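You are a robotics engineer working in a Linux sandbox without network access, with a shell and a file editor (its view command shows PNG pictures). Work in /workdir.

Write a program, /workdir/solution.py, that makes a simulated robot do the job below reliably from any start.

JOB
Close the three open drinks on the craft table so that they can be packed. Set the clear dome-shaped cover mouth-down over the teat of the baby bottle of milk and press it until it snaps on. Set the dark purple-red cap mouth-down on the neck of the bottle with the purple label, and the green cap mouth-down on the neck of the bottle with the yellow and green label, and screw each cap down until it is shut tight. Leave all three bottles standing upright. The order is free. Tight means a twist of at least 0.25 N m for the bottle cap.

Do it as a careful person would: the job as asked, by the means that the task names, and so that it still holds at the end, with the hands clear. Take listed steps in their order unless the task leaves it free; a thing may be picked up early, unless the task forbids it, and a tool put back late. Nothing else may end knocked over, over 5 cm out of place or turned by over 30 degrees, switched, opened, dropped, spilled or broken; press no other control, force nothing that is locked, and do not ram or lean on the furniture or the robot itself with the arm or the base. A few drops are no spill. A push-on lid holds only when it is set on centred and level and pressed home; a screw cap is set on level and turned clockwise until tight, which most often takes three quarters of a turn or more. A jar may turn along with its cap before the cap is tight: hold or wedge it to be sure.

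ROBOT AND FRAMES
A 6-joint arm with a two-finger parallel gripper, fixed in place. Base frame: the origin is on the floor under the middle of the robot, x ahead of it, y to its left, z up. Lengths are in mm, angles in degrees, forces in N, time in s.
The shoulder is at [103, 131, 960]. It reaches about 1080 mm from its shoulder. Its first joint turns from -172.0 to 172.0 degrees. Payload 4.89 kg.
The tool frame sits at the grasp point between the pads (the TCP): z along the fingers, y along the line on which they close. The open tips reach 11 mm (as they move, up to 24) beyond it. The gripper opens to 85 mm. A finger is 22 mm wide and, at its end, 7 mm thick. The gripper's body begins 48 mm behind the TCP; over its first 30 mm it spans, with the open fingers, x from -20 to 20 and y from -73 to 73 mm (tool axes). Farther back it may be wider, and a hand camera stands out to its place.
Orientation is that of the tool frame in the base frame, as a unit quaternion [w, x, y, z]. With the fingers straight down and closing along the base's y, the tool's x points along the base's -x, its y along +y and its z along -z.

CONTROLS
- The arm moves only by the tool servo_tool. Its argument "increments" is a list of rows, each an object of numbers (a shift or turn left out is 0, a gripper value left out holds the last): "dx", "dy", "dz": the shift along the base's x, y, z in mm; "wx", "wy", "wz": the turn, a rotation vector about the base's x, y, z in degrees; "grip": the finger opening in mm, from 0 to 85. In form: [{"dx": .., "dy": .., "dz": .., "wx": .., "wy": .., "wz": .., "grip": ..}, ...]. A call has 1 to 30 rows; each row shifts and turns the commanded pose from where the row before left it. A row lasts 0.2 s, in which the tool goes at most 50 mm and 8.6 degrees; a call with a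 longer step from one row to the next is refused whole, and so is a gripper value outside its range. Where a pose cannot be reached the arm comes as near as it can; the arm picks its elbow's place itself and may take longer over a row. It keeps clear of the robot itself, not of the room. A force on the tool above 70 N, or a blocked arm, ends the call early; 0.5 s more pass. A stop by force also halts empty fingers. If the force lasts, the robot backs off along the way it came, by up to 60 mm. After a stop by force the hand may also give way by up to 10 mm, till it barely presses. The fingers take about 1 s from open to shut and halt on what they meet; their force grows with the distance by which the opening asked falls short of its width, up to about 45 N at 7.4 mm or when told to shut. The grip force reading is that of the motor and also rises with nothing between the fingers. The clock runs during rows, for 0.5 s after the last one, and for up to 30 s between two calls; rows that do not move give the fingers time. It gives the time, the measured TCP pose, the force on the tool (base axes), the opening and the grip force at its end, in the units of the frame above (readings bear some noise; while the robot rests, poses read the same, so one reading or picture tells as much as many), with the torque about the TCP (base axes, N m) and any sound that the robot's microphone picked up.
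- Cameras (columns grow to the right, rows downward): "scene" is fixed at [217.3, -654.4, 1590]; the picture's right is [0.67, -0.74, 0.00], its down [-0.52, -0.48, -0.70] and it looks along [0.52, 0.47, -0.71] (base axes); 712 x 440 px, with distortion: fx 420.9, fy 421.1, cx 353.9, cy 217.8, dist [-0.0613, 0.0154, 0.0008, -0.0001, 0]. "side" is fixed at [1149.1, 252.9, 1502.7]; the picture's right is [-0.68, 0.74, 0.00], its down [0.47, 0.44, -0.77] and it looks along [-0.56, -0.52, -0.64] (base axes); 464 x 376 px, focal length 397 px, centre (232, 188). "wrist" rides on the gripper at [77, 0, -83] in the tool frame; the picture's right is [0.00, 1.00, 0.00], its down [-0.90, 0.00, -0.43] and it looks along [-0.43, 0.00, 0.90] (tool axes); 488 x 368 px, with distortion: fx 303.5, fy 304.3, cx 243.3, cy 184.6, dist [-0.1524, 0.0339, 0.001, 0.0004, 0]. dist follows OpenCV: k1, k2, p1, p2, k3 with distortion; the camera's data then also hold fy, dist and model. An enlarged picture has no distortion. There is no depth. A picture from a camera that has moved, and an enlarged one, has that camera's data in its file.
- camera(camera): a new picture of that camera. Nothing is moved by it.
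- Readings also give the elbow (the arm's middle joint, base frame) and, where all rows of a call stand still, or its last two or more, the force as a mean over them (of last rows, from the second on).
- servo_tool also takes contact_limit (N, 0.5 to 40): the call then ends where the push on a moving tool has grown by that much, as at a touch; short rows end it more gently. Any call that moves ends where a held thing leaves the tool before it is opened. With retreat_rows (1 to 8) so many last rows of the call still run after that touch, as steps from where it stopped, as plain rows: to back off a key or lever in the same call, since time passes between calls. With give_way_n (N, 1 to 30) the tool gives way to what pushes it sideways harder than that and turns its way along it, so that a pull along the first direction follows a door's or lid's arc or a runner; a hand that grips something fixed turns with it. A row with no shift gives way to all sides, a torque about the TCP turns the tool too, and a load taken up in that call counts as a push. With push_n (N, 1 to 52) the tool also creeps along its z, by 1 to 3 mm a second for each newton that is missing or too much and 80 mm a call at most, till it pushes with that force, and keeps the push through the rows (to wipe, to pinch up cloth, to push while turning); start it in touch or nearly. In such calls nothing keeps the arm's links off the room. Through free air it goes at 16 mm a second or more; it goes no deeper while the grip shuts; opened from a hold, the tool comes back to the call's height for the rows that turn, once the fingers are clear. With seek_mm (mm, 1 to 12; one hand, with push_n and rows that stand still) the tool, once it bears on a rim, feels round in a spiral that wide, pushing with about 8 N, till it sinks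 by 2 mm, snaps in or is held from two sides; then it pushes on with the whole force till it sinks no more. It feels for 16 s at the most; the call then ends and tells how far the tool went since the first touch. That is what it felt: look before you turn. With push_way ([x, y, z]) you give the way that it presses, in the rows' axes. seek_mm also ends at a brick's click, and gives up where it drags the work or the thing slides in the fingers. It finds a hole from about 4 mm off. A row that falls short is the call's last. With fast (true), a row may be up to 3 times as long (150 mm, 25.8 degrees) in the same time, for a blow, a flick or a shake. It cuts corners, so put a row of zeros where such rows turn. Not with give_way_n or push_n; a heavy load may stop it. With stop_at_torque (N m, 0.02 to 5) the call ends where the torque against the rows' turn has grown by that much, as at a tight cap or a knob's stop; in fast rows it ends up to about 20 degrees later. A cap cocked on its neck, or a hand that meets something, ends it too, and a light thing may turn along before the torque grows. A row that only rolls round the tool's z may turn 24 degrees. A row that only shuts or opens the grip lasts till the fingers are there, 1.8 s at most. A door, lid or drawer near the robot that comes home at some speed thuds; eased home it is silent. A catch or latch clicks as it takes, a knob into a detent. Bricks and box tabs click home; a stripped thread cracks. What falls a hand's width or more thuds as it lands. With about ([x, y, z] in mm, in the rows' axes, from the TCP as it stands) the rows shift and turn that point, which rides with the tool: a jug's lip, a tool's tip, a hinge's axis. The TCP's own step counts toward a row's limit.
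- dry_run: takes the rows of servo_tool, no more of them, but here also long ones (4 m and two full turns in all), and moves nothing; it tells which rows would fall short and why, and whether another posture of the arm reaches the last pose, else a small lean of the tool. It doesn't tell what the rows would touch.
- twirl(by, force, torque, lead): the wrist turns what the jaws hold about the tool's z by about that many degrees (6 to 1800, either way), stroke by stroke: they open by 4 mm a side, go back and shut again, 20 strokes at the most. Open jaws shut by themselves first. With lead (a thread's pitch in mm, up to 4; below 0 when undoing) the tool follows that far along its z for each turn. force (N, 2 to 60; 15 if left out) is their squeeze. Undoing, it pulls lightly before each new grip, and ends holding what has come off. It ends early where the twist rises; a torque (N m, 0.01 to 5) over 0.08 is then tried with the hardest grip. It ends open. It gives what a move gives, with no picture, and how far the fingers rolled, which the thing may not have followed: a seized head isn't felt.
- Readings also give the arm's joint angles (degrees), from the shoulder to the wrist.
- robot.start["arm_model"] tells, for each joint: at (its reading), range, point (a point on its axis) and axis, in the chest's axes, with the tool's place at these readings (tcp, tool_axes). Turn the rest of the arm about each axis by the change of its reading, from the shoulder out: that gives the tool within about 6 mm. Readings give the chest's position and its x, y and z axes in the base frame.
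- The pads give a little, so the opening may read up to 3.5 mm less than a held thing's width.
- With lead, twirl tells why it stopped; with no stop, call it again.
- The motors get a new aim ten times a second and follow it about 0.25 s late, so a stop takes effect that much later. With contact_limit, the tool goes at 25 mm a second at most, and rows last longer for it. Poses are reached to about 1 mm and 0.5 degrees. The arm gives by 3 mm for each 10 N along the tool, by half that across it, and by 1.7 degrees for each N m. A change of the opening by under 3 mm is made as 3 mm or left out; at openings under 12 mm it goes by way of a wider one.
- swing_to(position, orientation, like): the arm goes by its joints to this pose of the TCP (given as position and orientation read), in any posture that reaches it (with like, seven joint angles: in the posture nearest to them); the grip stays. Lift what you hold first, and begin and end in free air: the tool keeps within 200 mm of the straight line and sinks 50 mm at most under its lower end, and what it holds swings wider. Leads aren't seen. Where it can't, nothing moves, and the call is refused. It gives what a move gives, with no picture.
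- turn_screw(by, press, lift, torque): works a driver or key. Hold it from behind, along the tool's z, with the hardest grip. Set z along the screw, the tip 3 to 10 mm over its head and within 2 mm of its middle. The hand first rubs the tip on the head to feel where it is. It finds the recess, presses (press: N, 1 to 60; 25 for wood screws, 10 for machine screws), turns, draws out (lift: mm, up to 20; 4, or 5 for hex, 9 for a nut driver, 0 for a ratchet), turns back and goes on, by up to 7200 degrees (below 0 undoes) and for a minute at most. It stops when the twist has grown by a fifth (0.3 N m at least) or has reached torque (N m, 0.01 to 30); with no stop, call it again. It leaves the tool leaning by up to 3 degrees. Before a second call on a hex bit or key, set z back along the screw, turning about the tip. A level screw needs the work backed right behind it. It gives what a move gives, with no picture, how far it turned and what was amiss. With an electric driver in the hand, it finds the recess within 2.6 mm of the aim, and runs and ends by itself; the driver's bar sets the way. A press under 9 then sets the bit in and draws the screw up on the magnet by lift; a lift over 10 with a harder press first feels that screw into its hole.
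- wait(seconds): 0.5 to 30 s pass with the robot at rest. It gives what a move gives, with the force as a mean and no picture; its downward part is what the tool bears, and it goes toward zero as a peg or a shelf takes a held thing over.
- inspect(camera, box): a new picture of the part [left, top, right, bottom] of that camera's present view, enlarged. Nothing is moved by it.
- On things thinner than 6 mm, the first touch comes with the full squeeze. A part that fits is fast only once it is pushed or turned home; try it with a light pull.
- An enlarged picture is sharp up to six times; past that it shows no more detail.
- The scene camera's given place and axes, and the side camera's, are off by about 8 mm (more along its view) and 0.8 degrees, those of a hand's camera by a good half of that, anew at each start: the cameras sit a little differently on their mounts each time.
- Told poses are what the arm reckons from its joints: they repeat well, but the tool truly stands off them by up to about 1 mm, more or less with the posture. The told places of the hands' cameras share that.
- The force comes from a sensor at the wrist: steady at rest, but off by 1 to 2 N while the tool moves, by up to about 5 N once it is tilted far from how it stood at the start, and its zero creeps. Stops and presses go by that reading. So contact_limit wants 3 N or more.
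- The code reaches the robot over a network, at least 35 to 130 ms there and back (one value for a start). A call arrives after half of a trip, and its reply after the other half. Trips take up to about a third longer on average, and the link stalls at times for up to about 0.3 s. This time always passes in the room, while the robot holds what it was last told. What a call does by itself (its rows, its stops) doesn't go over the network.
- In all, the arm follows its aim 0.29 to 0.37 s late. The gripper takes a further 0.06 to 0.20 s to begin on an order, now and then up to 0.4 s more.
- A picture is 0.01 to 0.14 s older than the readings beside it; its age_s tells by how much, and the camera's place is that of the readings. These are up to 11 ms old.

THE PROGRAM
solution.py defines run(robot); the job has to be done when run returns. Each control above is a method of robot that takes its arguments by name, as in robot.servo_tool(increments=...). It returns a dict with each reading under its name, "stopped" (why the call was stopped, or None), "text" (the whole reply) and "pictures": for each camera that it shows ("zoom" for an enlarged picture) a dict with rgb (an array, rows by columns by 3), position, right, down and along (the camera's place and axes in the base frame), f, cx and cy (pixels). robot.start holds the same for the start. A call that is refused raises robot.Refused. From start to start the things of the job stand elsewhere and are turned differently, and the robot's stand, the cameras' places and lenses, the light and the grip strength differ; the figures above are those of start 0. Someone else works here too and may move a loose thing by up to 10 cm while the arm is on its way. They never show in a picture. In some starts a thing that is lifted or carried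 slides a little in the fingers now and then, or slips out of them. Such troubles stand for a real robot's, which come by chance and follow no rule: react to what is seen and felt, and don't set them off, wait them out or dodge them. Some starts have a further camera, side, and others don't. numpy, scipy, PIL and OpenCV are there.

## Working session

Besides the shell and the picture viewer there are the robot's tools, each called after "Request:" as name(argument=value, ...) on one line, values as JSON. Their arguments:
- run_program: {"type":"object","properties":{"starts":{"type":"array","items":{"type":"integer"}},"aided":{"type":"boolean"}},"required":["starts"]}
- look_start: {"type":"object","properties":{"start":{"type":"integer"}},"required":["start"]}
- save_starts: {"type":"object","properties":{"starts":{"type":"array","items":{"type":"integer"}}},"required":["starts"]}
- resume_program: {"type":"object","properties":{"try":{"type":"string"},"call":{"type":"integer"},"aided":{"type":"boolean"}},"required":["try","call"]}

Start 0 reads:
clock: 0.0
position: [524.0, -9.5, 1109.1]
orientation: [0.0, 0.0, 1.0, 0.0]
ft_force: [0.0, 0.0, 0.0]
torque: [0.0, 0.0, 0.0]
width: 85.1
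finger_force: 0.0
joint angles: [-18.0, -6.3, 0.0, 100.9, 94.6, 90.0, -18.0]
elbow: [18.1, 21.0, 1382.2]
chest position: [-0.2, 0.0, 960.0]
chest axes: [[1.0, 0.0004, 0.0], [-0.0004, 1.0, 0.0], [0.0, 0.0, 1.0]]
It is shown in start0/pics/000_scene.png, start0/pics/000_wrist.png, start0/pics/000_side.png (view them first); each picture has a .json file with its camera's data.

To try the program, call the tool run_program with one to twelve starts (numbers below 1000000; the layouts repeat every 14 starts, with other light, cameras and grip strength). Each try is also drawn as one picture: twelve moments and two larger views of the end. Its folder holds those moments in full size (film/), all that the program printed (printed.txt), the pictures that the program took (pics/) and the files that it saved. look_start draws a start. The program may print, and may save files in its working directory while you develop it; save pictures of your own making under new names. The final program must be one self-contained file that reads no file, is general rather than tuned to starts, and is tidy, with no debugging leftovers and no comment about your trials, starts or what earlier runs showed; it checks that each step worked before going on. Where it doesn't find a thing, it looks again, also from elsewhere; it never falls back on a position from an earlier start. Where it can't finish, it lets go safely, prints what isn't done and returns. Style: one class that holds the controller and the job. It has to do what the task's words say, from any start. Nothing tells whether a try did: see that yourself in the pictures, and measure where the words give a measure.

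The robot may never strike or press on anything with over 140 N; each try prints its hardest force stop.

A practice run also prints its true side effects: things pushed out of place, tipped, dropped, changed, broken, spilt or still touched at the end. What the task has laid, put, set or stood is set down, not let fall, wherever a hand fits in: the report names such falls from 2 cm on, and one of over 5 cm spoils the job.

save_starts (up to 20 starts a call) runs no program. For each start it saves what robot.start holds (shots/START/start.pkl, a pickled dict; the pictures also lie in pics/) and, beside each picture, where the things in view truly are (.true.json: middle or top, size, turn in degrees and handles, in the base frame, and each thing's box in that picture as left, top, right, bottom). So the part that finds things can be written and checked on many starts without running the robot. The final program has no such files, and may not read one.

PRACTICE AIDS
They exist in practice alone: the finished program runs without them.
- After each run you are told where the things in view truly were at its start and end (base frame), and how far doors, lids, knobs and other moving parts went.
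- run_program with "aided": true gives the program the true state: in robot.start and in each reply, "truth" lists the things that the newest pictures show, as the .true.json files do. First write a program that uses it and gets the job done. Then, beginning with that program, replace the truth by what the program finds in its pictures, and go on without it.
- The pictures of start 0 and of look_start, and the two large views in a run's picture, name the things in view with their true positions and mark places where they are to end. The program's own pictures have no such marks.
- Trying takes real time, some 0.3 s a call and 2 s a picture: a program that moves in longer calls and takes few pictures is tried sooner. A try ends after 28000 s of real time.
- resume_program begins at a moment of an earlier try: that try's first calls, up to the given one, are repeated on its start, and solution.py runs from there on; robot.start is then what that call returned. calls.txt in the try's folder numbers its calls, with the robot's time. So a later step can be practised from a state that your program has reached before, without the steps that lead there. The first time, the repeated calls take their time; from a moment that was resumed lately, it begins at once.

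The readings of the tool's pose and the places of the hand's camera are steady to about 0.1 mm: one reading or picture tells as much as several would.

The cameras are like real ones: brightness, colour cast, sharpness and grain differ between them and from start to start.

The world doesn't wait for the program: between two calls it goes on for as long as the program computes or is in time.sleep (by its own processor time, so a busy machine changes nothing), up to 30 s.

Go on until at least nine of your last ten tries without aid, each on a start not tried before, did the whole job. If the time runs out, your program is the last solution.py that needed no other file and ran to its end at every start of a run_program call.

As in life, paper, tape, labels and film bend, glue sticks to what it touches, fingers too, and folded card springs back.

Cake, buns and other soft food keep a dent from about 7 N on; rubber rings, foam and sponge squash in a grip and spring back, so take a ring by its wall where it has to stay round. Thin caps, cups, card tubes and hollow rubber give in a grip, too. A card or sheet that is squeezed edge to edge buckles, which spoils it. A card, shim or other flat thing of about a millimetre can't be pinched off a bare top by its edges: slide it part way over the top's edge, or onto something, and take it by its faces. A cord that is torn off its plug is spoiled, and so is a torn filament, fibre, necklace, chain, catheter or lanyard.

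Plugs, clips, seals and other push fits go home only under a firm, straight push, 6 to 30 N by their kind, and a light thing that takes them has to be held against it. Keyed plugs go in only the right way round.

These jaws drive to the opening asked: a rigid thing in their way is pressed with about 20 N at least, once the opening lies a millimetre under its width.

```bash
cd /workdir; ls -laR . | head -50; nproc; free -g; python3 -c "import sys, numpy, scipy, cv2, PIL; print(sys.version, numpy.__version__, scipy.__version__, cv2.__version__, PIL.__version__)"; cat start0/pics/*.json
```

```text
.:
total 16
drwxr-xr-x  4 agent agent 4096 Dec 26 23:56 .
drwxr-xr-x 22 root  root  4096 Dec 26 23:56 ..
drwxr-xr-x  2 agent agent 4096 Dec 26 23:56 pics
drwxr-xr-x  3 agent agent 4096 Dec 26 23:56 start0

./pics:
total 8
drwxr-xr-x 2 agent agent 4096 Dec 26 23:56 .
drwxr-xr-x 4 agent agent 4096 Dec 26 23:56 ..

./start0:
total 12
drwxr-xr-x 3 agent agent 4096 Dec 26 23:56 .
drwxr-xr-x 4 agent agent 4096 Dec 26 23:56 ..
drwxr-xr-x 2 agent agent 4096 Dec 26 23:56 pics

./start0/pics:
total 956
drwxr-xr-x 2 agent agent   4096 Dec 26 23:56 .
drwxr-xr-x 3 agent agent   4096 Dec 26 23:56 ..
-rw-r--r-- 1 agent agent    275 Jan  1  1970 000_scene.json
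-rw-r--r-- 1 agent agent 445355 Jan  1  1970 000_scene.png
-rw-r--r-- 1 agent agent    195 Jan  1  1970 000_side.json
-rw-r--r-- 1 agent agent 233460 Jan  1  1970 000_side.png
-rw-r--r-- 1 agent agent    267 Jan  1  1970 000_wrist.json
-rw-r--r-- 1 agent agent 278061 Jan  1  1970 000_wrist.png
2
               total        used        free      shared  buff/cache   available
Mem:               3           0           3           0           0           3
Swap:              0           0           0
3.13.15 (main, Aug  5 2026, 12:25:43) [GCC 15.3.0] 2.3.5 1.16.1 4.12.0 12.3.0
{"position": [217.3, -654.4, 1590.0], "right": [0.6734, -0.7393, 0.0], "down": [-0.5248, -0.478, -0.7043], "along": [0.5207, 0.4743, -0.7099], "f": 420.9, "cx": 353.9, "cy": 217.8, "fy": 421.1, "dist": [-0.0613, 0.0154, 0.0008, -0.0001, 0], "model": "radial", "age_s": 0.048}{"position": [1149.1, 252.9, 1502.7], "right": [-0.6761, 0.7368, 0.0], "down": [0.4742, 0.4351, -0.7654], "along": [-0.564, -0.5175, -0.6435], "f": 396.8, "cx": 232.0, "cy": 188.0, "age_s": 0.06}{"position": [447.1, -10.1, 1192.2], "right": [-0.0003, 1.0, 0.0006], "down": [0.9026, 0.0, 0.4306], "along": [0.4306, 0.0007, -0.9026], "f": 303.5, "cx": 243.3, "cy": 184.6, "fy": 304.3, "dist": [-0.1524, 0.0339, 0.001, 0.0004, 0], "model": "radial", "age_s": 0.029}
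```

View /workdir/start0/pics/000_scene.png

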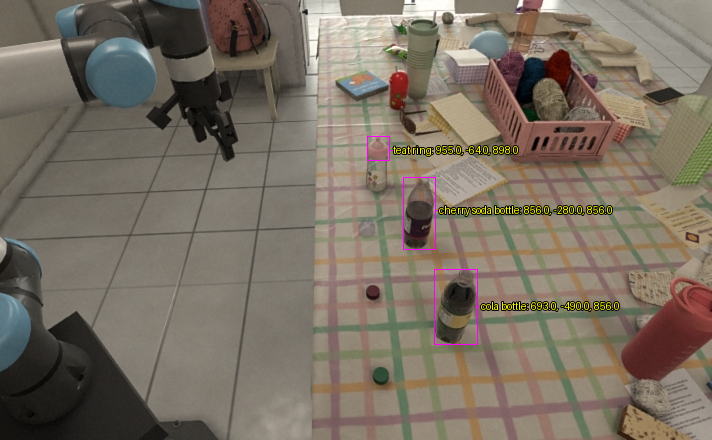

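View /workdir/start0/pics/000_wrist.png

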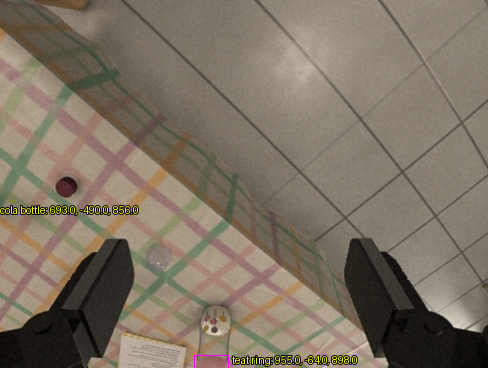

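View /workdir/start0/pics/000_side.png

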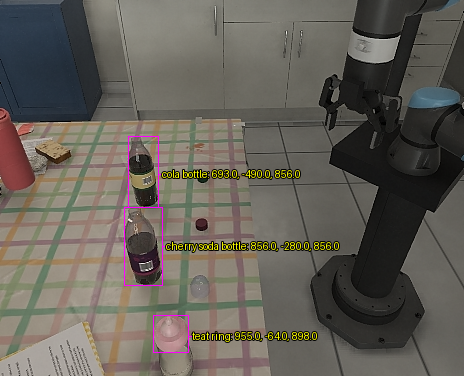

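Request:
save_starts(starts=[0,1,2,3,4,5,6,7,8,9,10,11,12,13,14,15,16,17,18,19])

```text
shots/0: start.pkl, pics/000_scene.true.json, pics/000_wrist.true.json, pics/000_side.true.json
shots/1: start.pkl, pics/000_scene.true.json, pics/000_wrist.true.json, pics/000_side.true.json
shots/2: start.pkl, pics/000_scene.true.json, pics/000_wrist.true.json, pics/000_side.true.json
shots/3: start.pkl, pics/000_scene.true.json, pics/000_wrist.true.json, pics/000_side.true.json
shots/4: start.pkl, pics/000_scene.true.json, pics/000_wrist.true.json, pics/000_side.true.json
shots/5: start.pkl, pics/000_scene.true.json, pics/000_wrist.true.json, pics/000_side.true.json
shots/6: start.pkl, pics/000_scene.true.json, pics/000_wrist.true.json, pics/000_side.true.json
shots/7: start.pkl, pics/000_scene.true.json, pics/000_wrist.true.json, pics/000_side.true.json
shots/8: start.pkl, pics/000_scene.true.json, pics/000_wrist.true.json, pics/000_side.true.json
shots/9: start.pkl, pics/000_scene.true.json, pics/000_wrist.true.json, pics/000_side.true.json
shots/10: start.pkl, pics/000_scene.true.json, pics/000_wrist.true.json, pics/000_side.true.json
shots/11: start.pkl, pics/000_scene.true.json, pics/000_wrist.true.json, pics/000_side.true.json
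shots/12: start.pkl, pics/000_scene.true.json, pics/000_wrist.true.json, pics/000_side.true.json
shots/13: start.pkl, pics/000_scene.true.json, pics/000_wrist.true.json, pics/000_side.true.json
shots/14: start.pkl, pics/000_scene.true.json, pics/000_wrist.true.json, pics/000_side.true.json
shots/15: start.pkl, pics/000_scene.true.json, pics/000_wrist.true.json, pics/000_side.true.json
shots/16: start.pkl, pics/000_scene.true.json, pics/000_wrist.true.json, pics/000_side.true.json
shots/17: start.pkl, pics/000_scene.true.json, pics/000_wrist.true.json, pics/000_side.true.json
shots/18: start.pkl, pics/000_scene.true.json, pics/000_wrist.true.json, pics/000_side.true.json
shots/19: start.pkl, pics/000_scene.true.json, pics/000_wrist.true.json, pics/000_side.true.json
```

```bash
cd /workdir; ls -R shots/0; for f in shots/0/pics/*.true.json; do echo $f; cat $f; echo; done; python3 -c "
import pickle
s=pickle.load(open('shots/0/start.pkl','rb'))
for k,v in s.items():
    if k=='pictures':
        for c,p in v.items():
            print(c,{a:(b if a!='rgb' else b.shape) for a,b in p.items()})
    else: print(k,repr(v))
"
```

```text
shots/0:
pics
start.pkl

shots/0/pics:
000_scene.json
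000_scene.png
000_scene.true.json
000_side.json
000_side.png
000_side.true.json
000_wrist.json
000_wrist.png
000_wrist.true.json
shots/0/pics/000_scene.true.json
{"time_s": 0.0, "things": [{"name": "teat ring", "centre": [955.0, -64.0, 898.0], "size": [59.0, 56.0, 56.0], "yaw": -115.0, "tilt": 0, "foot_top_z": [870.0, 926.0], "box": [367, 136, 389, 160]}, {"name": "cherry soda bottle", "centre": [856.0, -280.0, 856.0], "size": [64.0, 61.0, 212.0], "yaw": 19.0, "tilt": 0, "foot_top_z": [750.0, 962.0], "box": [403, 177, 435, 249]}, {"name": "cola bottle", "centre": [693.0, -490.0, 856.0], "size": [64.0, 61.0, 212.0], "yaw": 36.0, "tilt": 0, "foot_top_z": [750.0, 962.0], "box": [434, 269, 477, 344]}]}
shots/0/pics/000_side.true.json
{"time_s": 0.0, "things": [{"name": "teat ring", "centre": [955.0, -64.0, 898.0], "size": [59.0, 56.0, 56.0], "yaw": -115.0, "tilt": 0, "foot_top_z": [870.0, 926.0], "box": [153, 315, 188, 352]}, {"name": "cherry soda bottle", "centre": [856.0, -280.0, 856.0], "size": [64.0, 61.0, 212.0], "yaw": 19.0, "tilt": 0, "foot_top_z": [750.0, 962.0], "box": [124, 207, 162, 285]}, {"name": "cola bottle", "centre": [693.0, -490.0, 856.0], "size": [64.0, 61.0, 212.0], "yaw": 36.0, "tilt": 0, "foot_top_z": [750.0, 962.0], "box": [128, 136, 158, 207]}]}
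shots/0/pics/000_wrist.true.json
{"time_s": 0.0, "things": [{"name": "teat ring", "centre": [955.0, -64.0, 898.0], "size": [59.0, 56.0, 56.0], "yaw": -115.0, "tilt": 0, "foot_top_z": [870.0, 926.0], "box": [194, 355, 228, 391]}, {"name": "cherry soda bottle", "centre": [856.0, -280.0, 856.0], "size": [64.0, 61.0, 212.0], "yaw": 19.0, "tilt": 0, "foot_top_z": [750.0, 962.0]}, {"name": "cola bottle", "centre": [693.0, -490.0, 856.0], "size": [64.0, 61.0, 212.0], "yaw": 36.0, "tilt": 0, "foot_top_z": [750.0, 962.0], "box": [-14, 193, -3, 224]}]}
stopped None
text 'clock: 0.0\nposition: [524.0, -9.5, 1109.1]\norientation: [0.0, 0.0, 1.0, 0.0]\nft_force: [0.0, 0.0, 0.0]\ntorque: [0.0, 0.0, 0.0]\nwidth: 85.1\nfinger_force: 0.0\njoint angles: [-18.0, -6.3, 0.0, 100.9, 94.6, 90.0, -18.0]\nelbow: [18.1, 21.0, 1382.2]\nchest position: [-0.2, 0.0, 960.0]\nchest axes: [[1.0, 0.0004, 0.0], [-0.0004, 1.0, 0.0], [0.0, 0.0, 1.0]]'
clock 0.0
position [524.0, -9.5, 1109.1]
orientation [0.0, 0.0, 1.0, 0.0]
ft_force [0.0, 0.0, 0.0]
torque [0.0, 0.0, 0.0]
width 85.1
finger_force 0.0
joint angles [-18.0, -6.3, 0.0, 100.9, 94.6, 90.0, -18.0]
elbow [18.1, 21.0, 1382.2]
chest position [-0.2, 0.0, 960.0]
chest axes [[1.0, 0.0004, 0.0], [-0.0004, 1.0, 0.0], [0.0, 0.0, 1.0]]
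scene {'position': array([ 217.3, -654.4, 1590. ]), 'right': array([ 0.6734, -0.7393,  0.    ]), 'down': array([-0.5248, -0.478 , -0.7043]), 'along': array([ 0.5207,  0.4743, -0.7099]), 'f': 420.9, 'cx': 353.9, 'cy': 217.8, 'fy': 421.1, 'dist': array([-0.0613,  0.0154,  0.0008, -0.0001,  0.    ]), 'model': 'radial', 'age_s': 0.048, 'rgb': (440, 712, 3)}
wrist {'position': array([ 447.1,  -10.1, 1192.2]), 'right': array([-3.e-04,  1.e+00,  6.e-04]), 'down': array([0.9026, 0.    , 0.4306]), 'along': array([ 4.306e-01,  7.000e-04, -9.026e-01]), 'f': 303.5, 'cx': 243.3, 'cy': 184.6, 'fy': 304.3, 'dist': array([-0.1524,  0.0339,  0.001 ,  0.0004,  0.    ]), 'model': 'radial', 'age_s': 0.029, 'rgb': (368, 488, 3)}
side {'position': array([1149.1,  252.9, 1502.7]), 'right': array([-0.6761,  0.7368,  0.    ]), 'down': array([ 0.4742,  0.4351, -0.7654]), 'along': array([-0.564 , -0.5175, -0.6435]), 'f': 396.8, 'cx': 232.0, 'cy': 188.0, 'age_s': 0.06, 'rgb': (376, 464, 3)}
arm_model {'at': [-18.0, -6.3, 0.0, 100.86, 94.58, 89.97, -18.0], 'range': [[-170.0, 170.0], [-95.0, 112.0], [0.0, 0.0], [2.0, 164.0], [-66.0, 273.0], [-170.0, 170.0], [-175.0, 175.0]], 'point': [[60.0, 0.0, 0.0], [102.6, 131.2, 0.0], [102.6, 131.2, 0.0], [17.8, 21.1, 422.4], [389.4, -99.7, 391.3], [428.7, 21.1, 391.3], [523.8, -9.8, 291.3]], 'axis': [[0.0, 0.0, 1.0], [0.309, 0.9511, 0.0], [0.0, 0.0, 0.0], [0.309, 0.9511, 0.0], [-0.309, -0.9511, 0.0], [-0.9511, 0.309, -0.0004], [0.0005, 0.0003, -1.0]], 'slides': [False, False, False, False, False, False, False], 'tcp': [523.9, -9.7, 149.3], 'tool_axes': [[-1.0, -0.0001, -0.0005], [-0.0001, 1.0, 0.0003], [0.0005, 0.0003, -1.0]]}
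```

```bash
cd /workdir; mkdir -p dev; cat > dev/mont.py <<'E'
import pickle, numpy as np, cv2, sys
def load(i): return pickle.load(open(f'/workdir/shots/{i}/start.pkl','rb'))
for g in range(0,20,4):
    ims=[]
    for i in range(g,g+4):
        s=load(i)
        im=s['pictures']['scene']['rgb'][:,:,::-1].copy()
        print(i,im.shape,list(s['pictures']),s['position'],s['orientation'],s['pictures']['scene']['position'],s.get('chest position'))
        cv2.putText(im,str(i),(5,25),0,0.9,(0,255,255),2)
        c=np.zeros((480,760,3),np.uint8); h,w=im.shape[:2]; c[:min(h,480),:min(w,760)]=im[:480,:760]
        ims.append(c)
    cv2.imwrite(f'dev/m{g}.png',np.vstack([np.hstack(ims[:2]),np.hstack(ims[2:])]))
E
python3 dev/mont.py
```

```text
0 (440, 712, 3) ['scene', 'wrist', 'side'] [524.0, -9.5, 1109.1] [0.0, 0.0, 1.0, 0.0] [ 217.3 -654.4 1590. ] [-0.2, 0.0, 960.0]
1 (440, 712, 3) ['scene', 'wrist', 'side'] [423.9, -117.9, 1093.8] [0.001, 0.0, 1.0, 0.0] [ 469.2 -905.2 1454.4] [-0.0, -0.1, 960.2]
2 (440, 712, 3) ['scene', 'wrist', 'side'] [290.2, -394.8, 1144.3] [0.0, 0.0, 1.0, 0.0] [ 619.7  205.9 1698.2] [-0.1, -0.1, 960.1]
3 (440, 712, 3) ['scene', 'wrist', 'side'] [425.1, -365.1, 1185.1] [0.0, 0.0, 1.0, 0.0] [ 815.6 -911.6 1423.4] [0.0, -0.1, 960.1]
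4 (440, 712, 3) ['scene', 'wrist', 'side'] [515.2, -238.2, 1170.3] [0.0, 0.0, 1.0, -0.001] [ 551.4 -867.9 1620.4] [0.1, -0.2, 960.0]
5 (440, 712, 3) ['scene', 'wrist', 'side'] [604.1, -21.8, 1123.6] [0.0, -0.001, 1.0, 0.0] [ 135.9 -599.7 1536.5] [-0.0, 0.0, 960.1]
6 (440, 712, 3) ['scene', 'wrist', 'side'] [270.4, -478.2, 1185.1] [0.0, 0.0, 1.0, 0.0] [ 851.3 -970.5 1461.3] [-0.2, 0.0, 959.9]
7 (440, 712, 3) ['scene', 'wrist', 'side'] [469.0, 161.5, 1178.6] [0.0, 0.0, 1.0, 0.0] [ 391.7 -738.1 1736.3] [0.1, 0.1, 960.3]
8 (440, 712, 3) ['scene', 'wrist', 'side'] [439.8, -402.6, 1153.1] [0.0, 0.0, 1.0, 0.0] [ 884.6  294.9 1435.2] [0.1, 0.0, 960.0]
9 (440, 712, 3) ['scene', 'wrist', 'side'] [320.0, -429.2, 1190.9] [0.0, -0.001, 1.0, 0.0] [ 332.3 -811.6 1516. ] [0.0, -0.0, 960.0]
10 (440, 712, 3) ['scene', 'wrist', 'side'] [181.2, -467.6, 1152.6] [0.0, -0.001, 1.0, -0.001] [ 797.    43.2 1703.3] [0.1, -0.1, 960.0]
11 (440, 712, 3) ['scene', 'wrist', 'side'] [536.0, -226.8, 1115.2] [0.0, -0.001, 1.0, 0.0] [ 871.1   97.1 1588.4] [0.2, 0.1, 960.1]
12 (440, 712, 3) ['scene', 'wrist', 'side'] [171.4, -413.4, 1125.7] [0.0, 0.0, 1.0, -0.001] [   79.8 -1057.8  1893.5] [0.1, 0.1, 960.2]
13 (440, 712, 3) ['scene', 'wrist', 'side'] [493.5, -167.0, 1190.0] [-0.001, -0.001, 1.0, 0.0] [ 203.8 -702.2 1669.3] [0.1, 0.1, 960.0]
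14 (440, 712, 3) ['scene', 'wrist', 'side'] [326.9, -396.2, 1167.4] [-0.001, -0.001, 1.0, 0.0] [ 587.6  253.6 1703.3] [-0.1, -0.1, 960.1]
15 (440, 712, 3) ['scene', 'wrist', 'side'] [366.6, -451.9, 1107.9] [0.0, 0.0, 1.0, 0.0] [ 881.7 -857.8 1425.9] [0.2, -0.1, 960.2]
16 (440, 712, 3) ['scene', 'wrist', 'side'] [538.1, -157.7, 1155.0] [0.001, 0.001, 1.0, -0.001] [  52.7 -623.9 1608.9] [-0.1, 0.2, 959.9]
17 (440, 712, 3) ['scene', 'wrist', 'side'] [627.8, -59.7, 1100.3] [0.0, 0.001, 1.0, 0.0] [ 577.  -818.1 1598.5] [-0.1, -0.0, 959.9]
18 (440, 712, 3) ['scene', 'wrist', 'side'] [548.6, -117.4, 1160.1] [0.001, 0.001, 1.0, 0.0] [1308.4  -44.2 1483.5] [-0.1, 0.1, 959.9]
19 (440, 712, 3) ['scene', 'wrist', 'side'] [364.8, -362.7, 1200.9] [0.0, -0.001, 1.0, 0.0] [ 711.6 -705.1 1665.3] [0.1, 0.2, 959.9]
```

View /workdir/dev/m0.png

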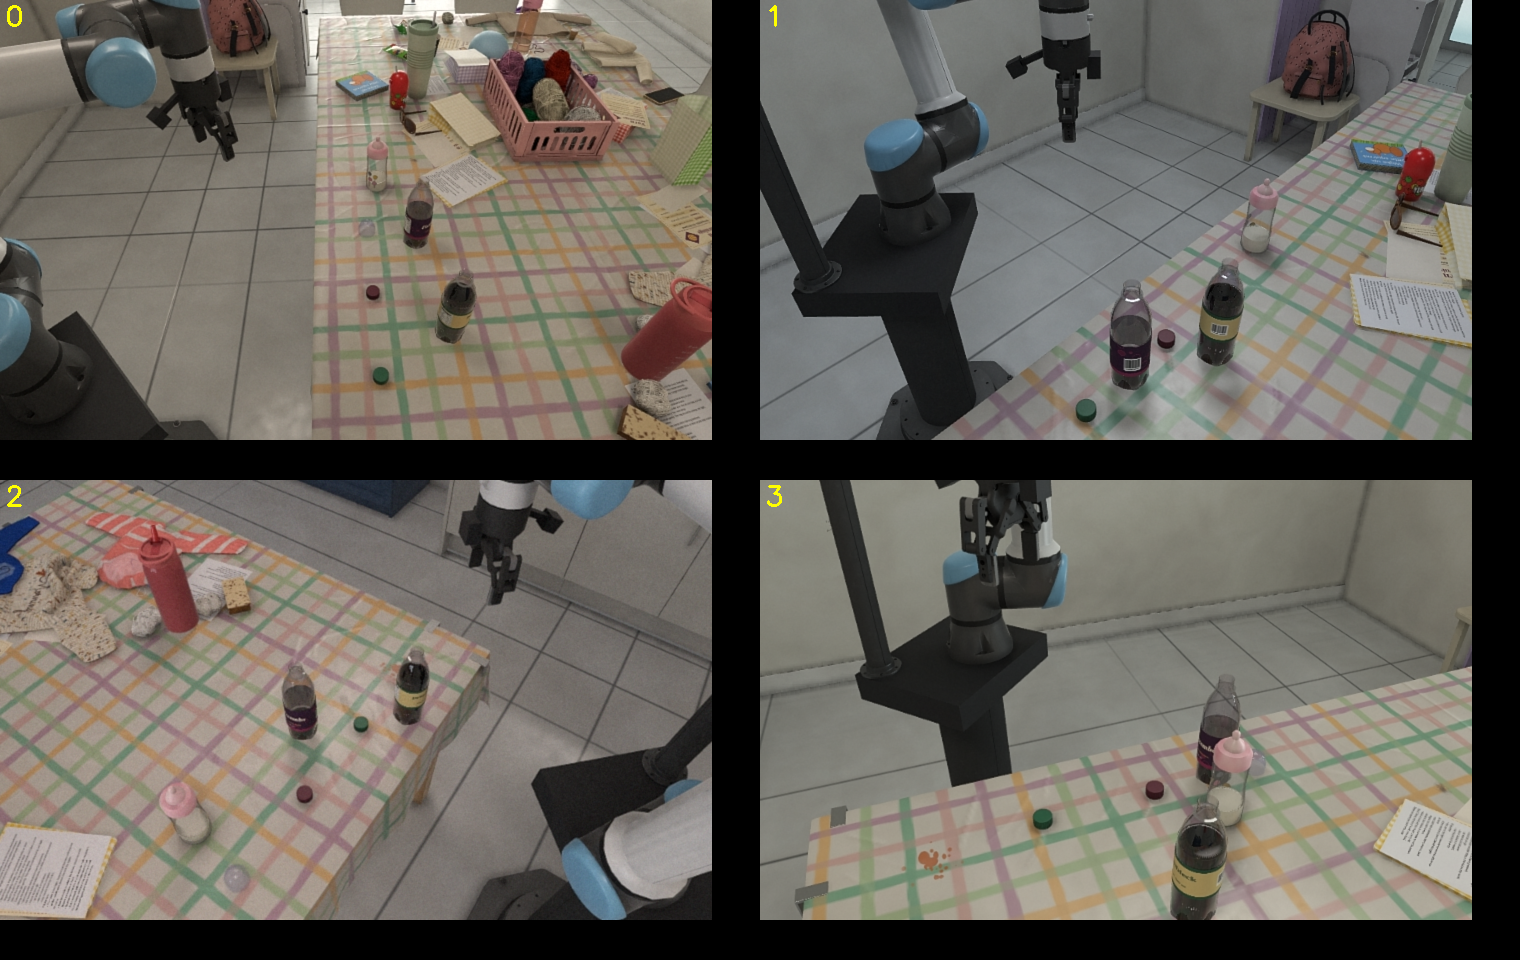

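View /workdir/dev/m4.png

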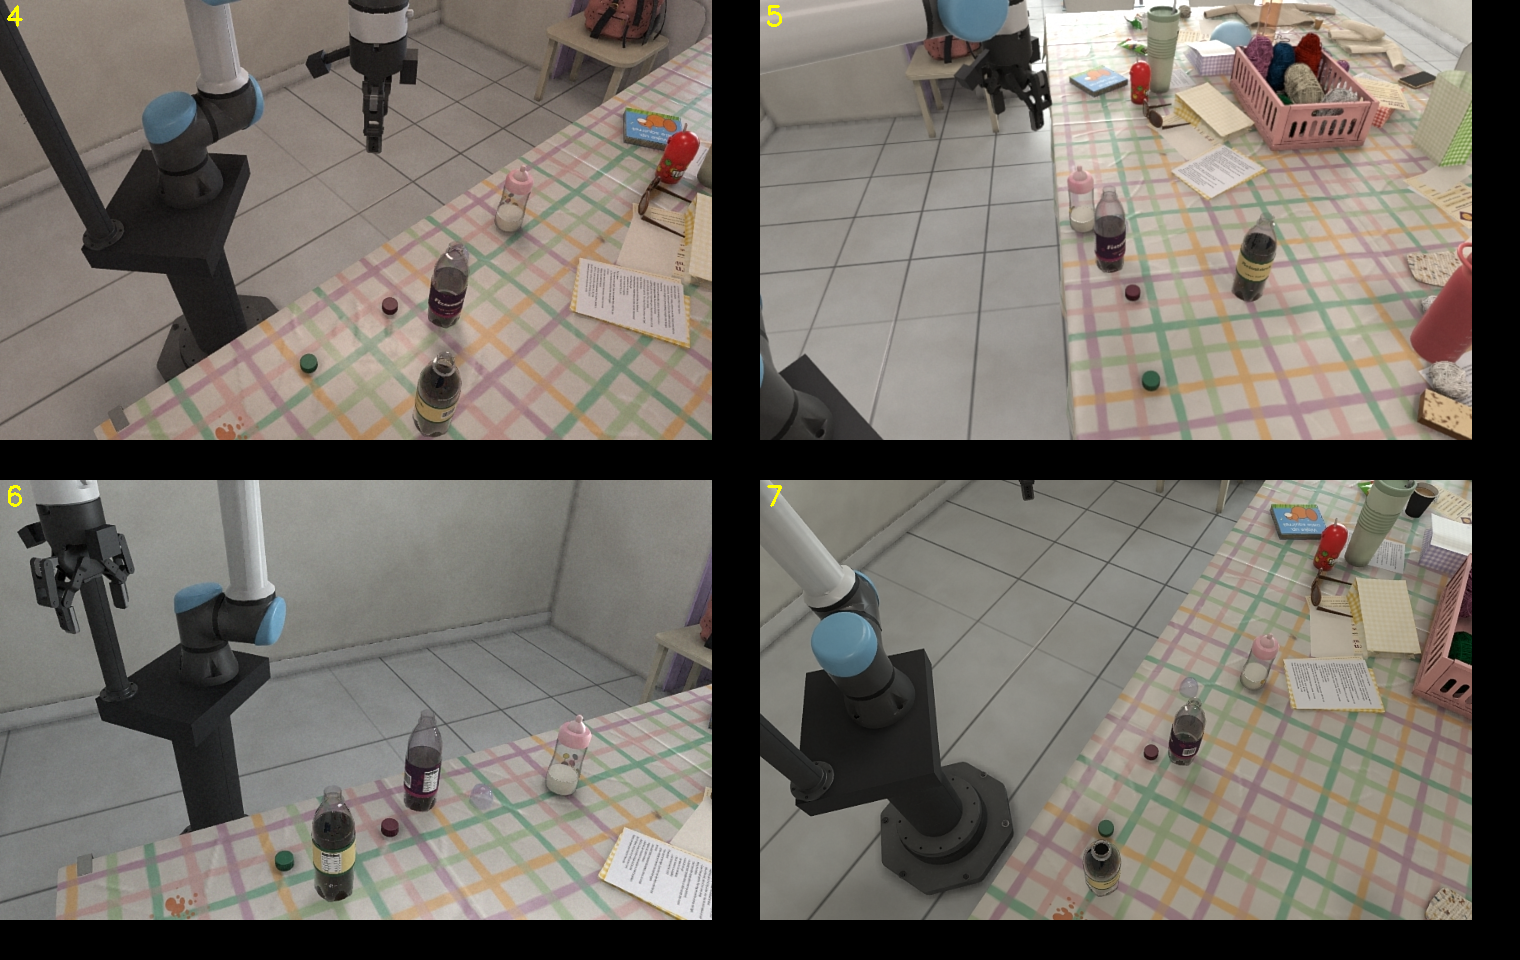

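View /workdir/dev/m8.png

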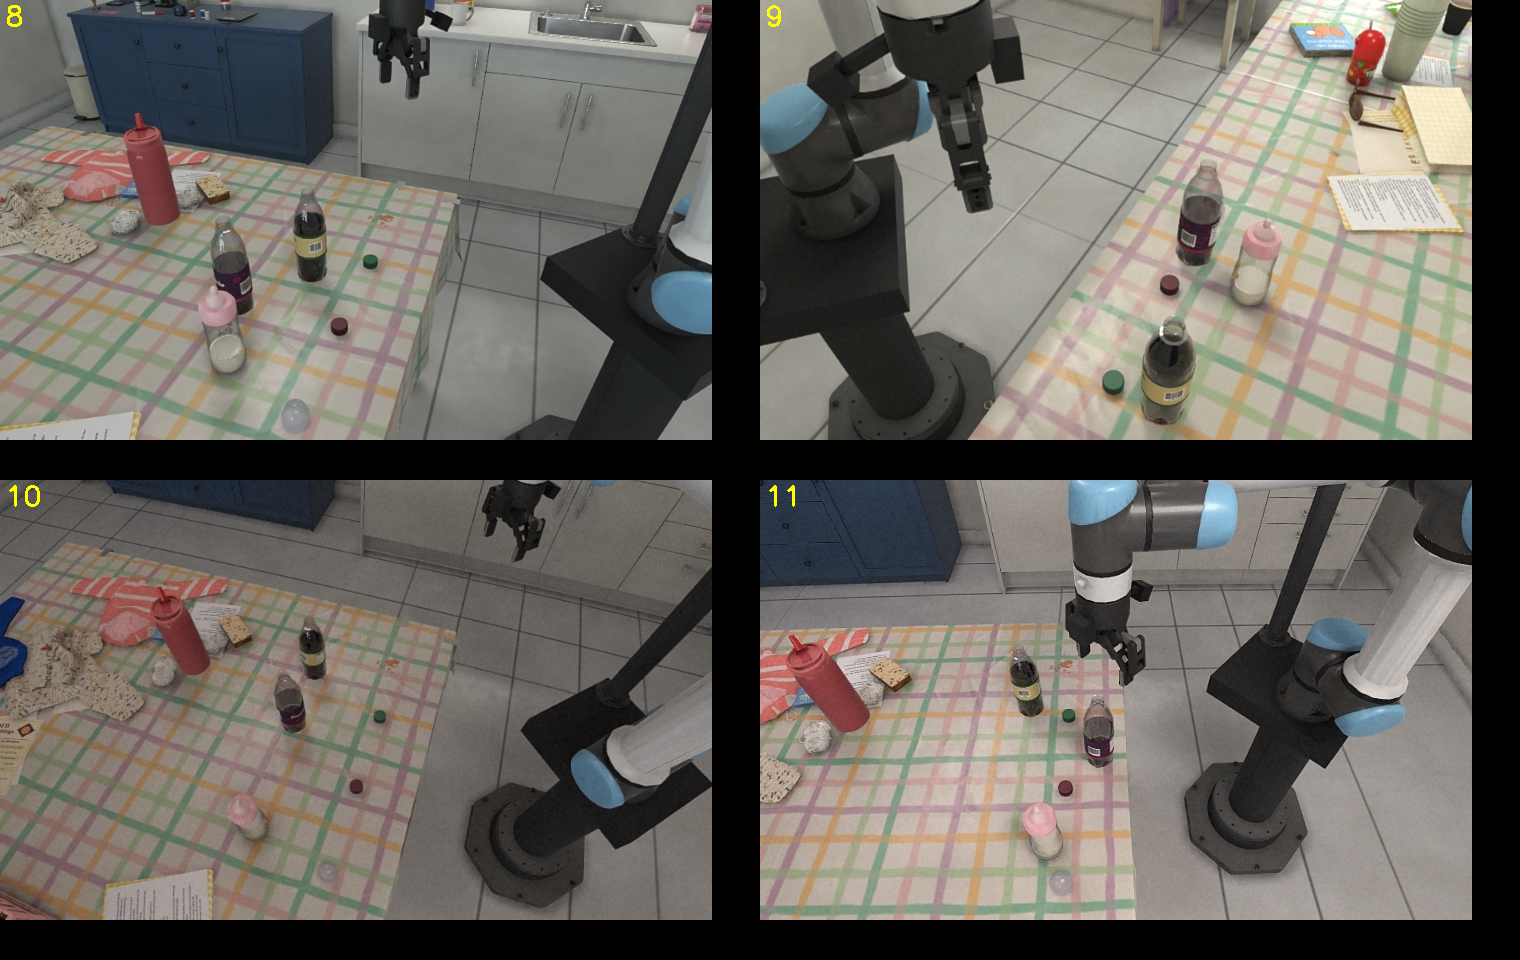

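View /workdir/dev/m12.png

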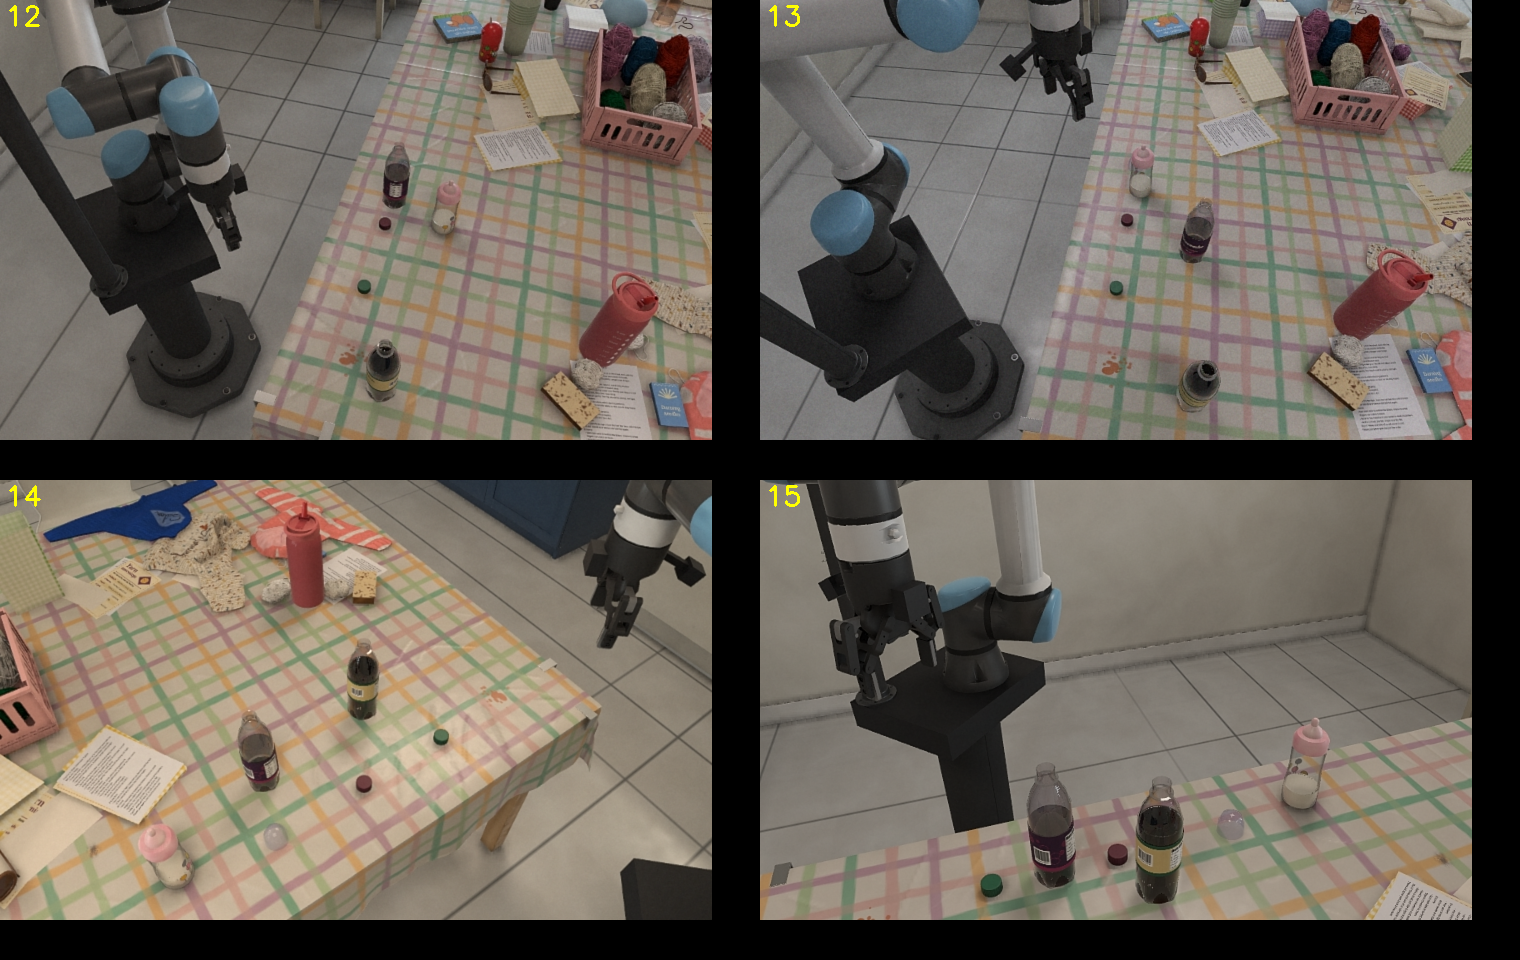

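```bash
cd /workdir; python3 -c "
import json,glob
for i in range(20):
    d={}
    for f in glob.glob(f'shots/{i}/pics/*.true.json'):
        for t in json.load(open(f))['things']: d[t['name']]=t
    print(i,[(k[:6],v['centre'],v['size']) for k,v in sorted(d.items())])
"
```

```text
0 [('cherry', [856.0, -280.0, 856.0], [64.0, 61.0, 212.0]), ('cola b', [693.0, -490.0, 856.0], [64.0, 61.0, 212.0]), ('teat r', [955.0, -64.0, 898.0], [59.0, 56.0, 56.0])]
1 [('bottle', [587.0, -304.0, 758.0], [32.0, 32.0, 17.0]), ('cherry', [517.0, -378.0, 856.0], [64.0, 61.0, 212.0]), ('cola b', [668.0, -334.0, 856.0], [64.0, 61.0, 212.0]), ('teat c', [728.0, -162.0, 769.0], [47.0, 47.0, 39.0]), ('teat r', [816.0, -34.0, 898.0], [59.0, 56.0, 56.0])]
2 [('bottle', [481.0, -410.0, 758.0], [32.0, 32.0, 17.0]), ('cherry', [605.0, -424.0, 856.0], [64.0, 61.0, 212.0]), ('cola b', [375.0, -420.0, 856.0], [64.0, 61.0, 212.0]), ('teat r', [836.0, -236.0, 898.0], [59.0, 56.0, 56.0])]
3 [('bottle', [446.0, -375.0, 758.0], [32.0, 32.0, 17.0]), ('cherry', [668.0, -150.0, 856.0], [64.0, 61.0, 212.0]), ('cola b', [719.0, -432.0, 856.0], [64.0, 61.0, 212.0]), ('teat r', [709.0, -232.0, 898.0], [59.0, 56.0, 56.0])]
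4 [('bottle', [552.0, -268.0, 758.0], [32.0, 32.0, 17.0]), ('cherry', [658.0, -278.0, 856.0], [64.0, 61.0, 212.0]), ('cola b', [636.0, -494.0, 856.0], [64.0, 61.0, 212.0]), ('teat r', [812.0, -8.0, 898.0], [59.0, 56.0, 56.0])]
5 [('baby b', [759.0, -14.0, 817.0], [60.0, 60.0, 134.0]), ('bottle', [658.0, -233.0, 758.0], [32.0, 32.0, 17.0]), ('cherry', [697.0, -144.0, 856.0], [64.0, 61.0, 212.0]), ('cola b', [806.0, -419.0, 856.0], [64.0, 61.0, 212.0]), ('teat c', [799.0, -92.0, 769.0], [47.0, 47.0, 39.0]), ('teat r', [759.0, -14.0, 898.0], [59.0, 56.0, 56.0])]
6 [('cherry', [688.0, -214.0, 856.0], [64.0, 61.0, 212.0]), ('cola b', [615.0, -459.0, 856.0], [64.0, 61.0, 212.0]), ('teat r', [943.0, -59.0, 898.0], [59.0, 56.0, 56.0])]
7 [('cherry', [687.0, -289.0, 856.0], [64.0, 61.0, 212.0]), ('cola b', [448.0, -506.0, 856.0], [64.0, 61.0, 212.0]), ('teat r', [926.0, -142.0, 898.0], [59.0, 56.0, 56.0])]
8 [('bottle', [481.0, -410.0, 758.0], [32.0, 32.0, 17.0]), ('cherry', [777.0, -409.0, 856.0], [64.0, 61.0, 212.0]), ('cola b', [609.0, -433.0, 856.0], [64.0, 61.0, 212.0]), ('teat r', [828.0, -287.0, 898.0], [59.0, 56.0, 56.0])]
9 [('bottle', [446.0, -445.0, 758.0], [32.0, 32.0, 17.0]), ('cherry', [653.0, -250.0, 856.0], [64.0, 61.0, 212.0]), ('cola b', [502.0, -498.0, 856.0], [64.0, 61.0, 212.0]), ('teat r', [709.0, -350.0, 898.0], [59.0, 56.0, 56.0])]
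10 [('cherry', [685.0, -495.0, 856.0], [64.0, 61.0, 212.0]), ('cola b', [570.0, -621.0, 856.0], [64.0, 61.0, 212.0]), ('teat r', [868.0, -288.0, 898.0], [59.0, 56.0, 56.0])]
11 [('baby b', [733.0, -202.0, 817.0], [60.0, 60.0, 134.0]), ('bottle', [481.0, -410.0, 758.0], [32.0, 32.0, 17.0]), ('cherry', [511.0, -273.0, 856.0], [64.0, 61.0, 212.0]), ('cola b', [527.0, -498.0, 856.0], [64.0, 61.0, 212.0]), ('teat c', [764.0, -127.0, 769.0], [47.0, 47.0, 39.0]), ('teat r', [733.0, -202.0, 898.0], [59.0, 56.0, 56.0])]
12 [('cherry', [651.0, -245.0, 856.0], [64.0, 61.0, 212.0]), ('cola b', [355.0, -681.0, 856.0], [64.0, 61.0, 212.0]), ('teat r', [719.0, -377.0, 898.0], [59.0, 56.0, 56.0])]
13 [('baby b', [718.0, -134.0, 817.0], [60.0, 60.0, 134.0]), ('bottle', [622.0, -198.0, 758.0], [32.0, 32.0, 17.0]), ('cherry', [691.0, -374.0, 856.0], [64.0, 61.0, 212.0]), ('cola b', [456.0, -628.0, 856.0], [64.0, 61.0, 212.0]), ('teat r', [718.0, -134.0, 898.0], [59.0, 56.0, 56.0])]
14 [('cherry', [856.0, -280.0, 856.0], [64.0, 61.0, 212.0]), ('cola b', [693.0, -490.0, 856.0], [64.0, 61.0, 212.0]), ('teat r', [955.0, -64.0, 898.0], [59.0, 56.0, 56.0])]
15 [('bottle', [587.0, -304.0, 758.0], [32.0, 32.0, 17.0]), ('cherry', [517.0, -378.0, 856.0], [64.0, 61.0, 212.0]), ('cola b', [668.0, -334.0, 856.0], [64.0, 61.0, 212.0]), ('teat r', [816.0, -34.0, 898.0], [59.0, 56.0, 56.0])]
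16 [('bottle', [622.0, -268.0, 758.0], [32.0, 32.0, 17.0]), ('cherry', [605.0, -423.0, 856.0], [64.0, 61.0, 212.0]), ('cola b', [375.0, -420.0, 856.0], [64.0, 61.0, 212.0]), ('teat c', [764.0, -127.0, 769.0], [47.0, 47.0, 39.0]), ('teat r', [836.0, -236.0, 898.0], [59.0, 56.0, 56.0])]
17 [('baby b', [709.0, -233.0, 817.0], [60.0, 60.0, 134.0]), ('bottle', [587.0, -233.0, 758.0], [32.0, 32.0, 17.0]), ('cherry', [668.0, -150.0, 856.0], [64.0, 61.0, 212.0]), ('cola b', [719.0, -432.0, 856.0], [64.0, 61.0, 212.0]), ('teat c', [728.0, -92.0, 769.0], [47.0, 47.0, 39.0]), ('teat r', [709.0, -233.0, 898.0], [59.0, 56.0, 56.0])]
18 [('bottle', [552.0, -268.0, 758.0], [32.0, 32.0, 17.0]), ('cherry', [658.0, -278.0, 856.0], [64.0, 61.0, 212.0]), ('cola b', [636.0, -494.0, 856.0], [64.0, 61.0, 212.0]), ('teat c', [693.0, -127.0, 769.0], [47.0, 47.0, 39.0]), ('teat r', [812.0, -8.0, 898.0], [59.0, 56.0, 56.0])]
19 [('cherry', [697.0, -144.0, 856.0], [64.0, 61.0, 212.0]), ('cola b', [806.0, -418.0, 856.0], [64.0, 61.0, 212.0]), ('teat r', [759.0, -14.0, 898.0], [59.0, 56.0, 56.0])]
```

```bash
cd /workdir; cat > dev/base.py <<'E'
import numpy as np, pickle, cv2
from scipy.spatial.transform import Rotation as Rot
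def down(yaw, lean=0.0):
    """yaw: heading of the camera's view; lean: fingers lean toward that heading."""
    return Rot.from_euler('z',yaw,degrees=True)*Rot.from_euler('y',180-lean,degrees=True)
class B:
    def __init__(s,robot):
        s.r=robot; s.last=robot.start; s.log=[]; s.truth={}; s.note(robot.start)
    def note(s,r):
        for t in r.get('truth',[]) or []:
            s.truth[t['name']]=t
        if 'position' in r: s.last=r
        return r
    def pose(s):
        q=s.last['orientation']
        return np.array(s.last['position']), Rot.from_quat([q[1],q[2],q[3],q[0]])
    def rows(s,p,R,grip=None,step=45,turn=8):
        p0,R0=s.pose()
        d=np.array(p)-p0; w=(R*R0.inv()).as_rotvec(degrees=True)
        n=int(max(1,np.ceil(np.linalg.norm(d)/step),np.ceil(np.linalg.norm(w)/turn)))
        row=dict(zip(['dx','dy','dz','wx','wy','wz'],map(float,np.r_[d,w]/n)))
        if grip is not None: row['grip']=grip
        return [dict(row) for _ in range(n)]
    def go(s,p,R=None,grip=None,step=45,**k):
        if R is None: R=s.pose()[1]
        rows=s.rows(p,R,grip,step)
        for i in range(0,len(rows),30):
            r=s.note(s.r.servo_tool(increments=rows[i:i+30],**k))
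            if r['stopped']: print('STOP',r['stopped']); break
        return r
    def servo(s,rows,**k):
        return s.note(s.r.servo_tool(increments=rows,**k))
    def shot(s,tag,cam='wrist',box=None):
        r=s.r.camera(camera=cam) if box is None else s.r.inspect(camera=cam,box=box)
        s.note(r)
        s.log.append(dict(tag=tag,pic=r['pictures'],pos=s.last['position'],ori=s.last['orientation'],width=s.last['width'],truth=r.get('truth')))
        return r
    def save(s):
        pickle.dump(dict(log=s.log,truth=s.truth),open('log.pkl','wb'))
def proj(c,P):
    d=np.array(P,float)-c['position']
    x,y,z=d@c['right'],d@c['down'],d@c['along']
    x,y=x/z,y/z
    if 'dist' in c:
        k=c['dist']; r2=x*x+y*y; g=1+k[0]*r2+k[1]*r2*r2
        x,y=x*g,y*g
    return c['cx']+c['f']*x,c['cy']+c['f']*y
E
cat dev/base.py > solution.py; cat >> solution.py <<'E'
def run(robot):
    b=B(robot)
    print(robot.start['truth'])
    sc=robot.start['pictures']['scene']
    r=b.go([560,-280,1150],down(-45))
    print(r['text']); print(list(r), list(r['pictures']))
    r=b.shot('a'); print(r['text']); print(list(r))
    b.go([500,-250,1200],down(-45,-15)); b.shot('b')
    b.go([560,-280,1050],down(-45)); b.shot('c')
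    print(b.truth)
    for n in ['cola bottle','cherry soda bottle','teat ring']:
        c=np.array(b.truth[n]['centre']); top=b.truth[n]['foot_top_z'][1]
        yaw=np.degrees(np.arctan2(c[1],c[0]-60))
        b.go([c[0],c[1],1050],down(yaw))
        b.go([c[0],c[1],top+70],down(yaw)); b.shot(n)
        b.go([c[0],c[1],top+35],down(yaw)); b.shot(n)
        u,v=proj(sc,[c[0],c[1],top+90])
        b.shot(n+'z','scene',[max(0,int(u-110)),max(0,int(v-120)),int(u+110),int(v+100)])
        b.go([c[0],c[1],1050],down(yaw))
    b.go([700,-130,1050],down(-45)); b.shot('d')
    b.go([720,-150,900],down(-45)); b.shot('e')
    b.go([720,-150,1050],down(-45))
    print(b.truth)
    b.save()
E
```

```text
(no output)
```

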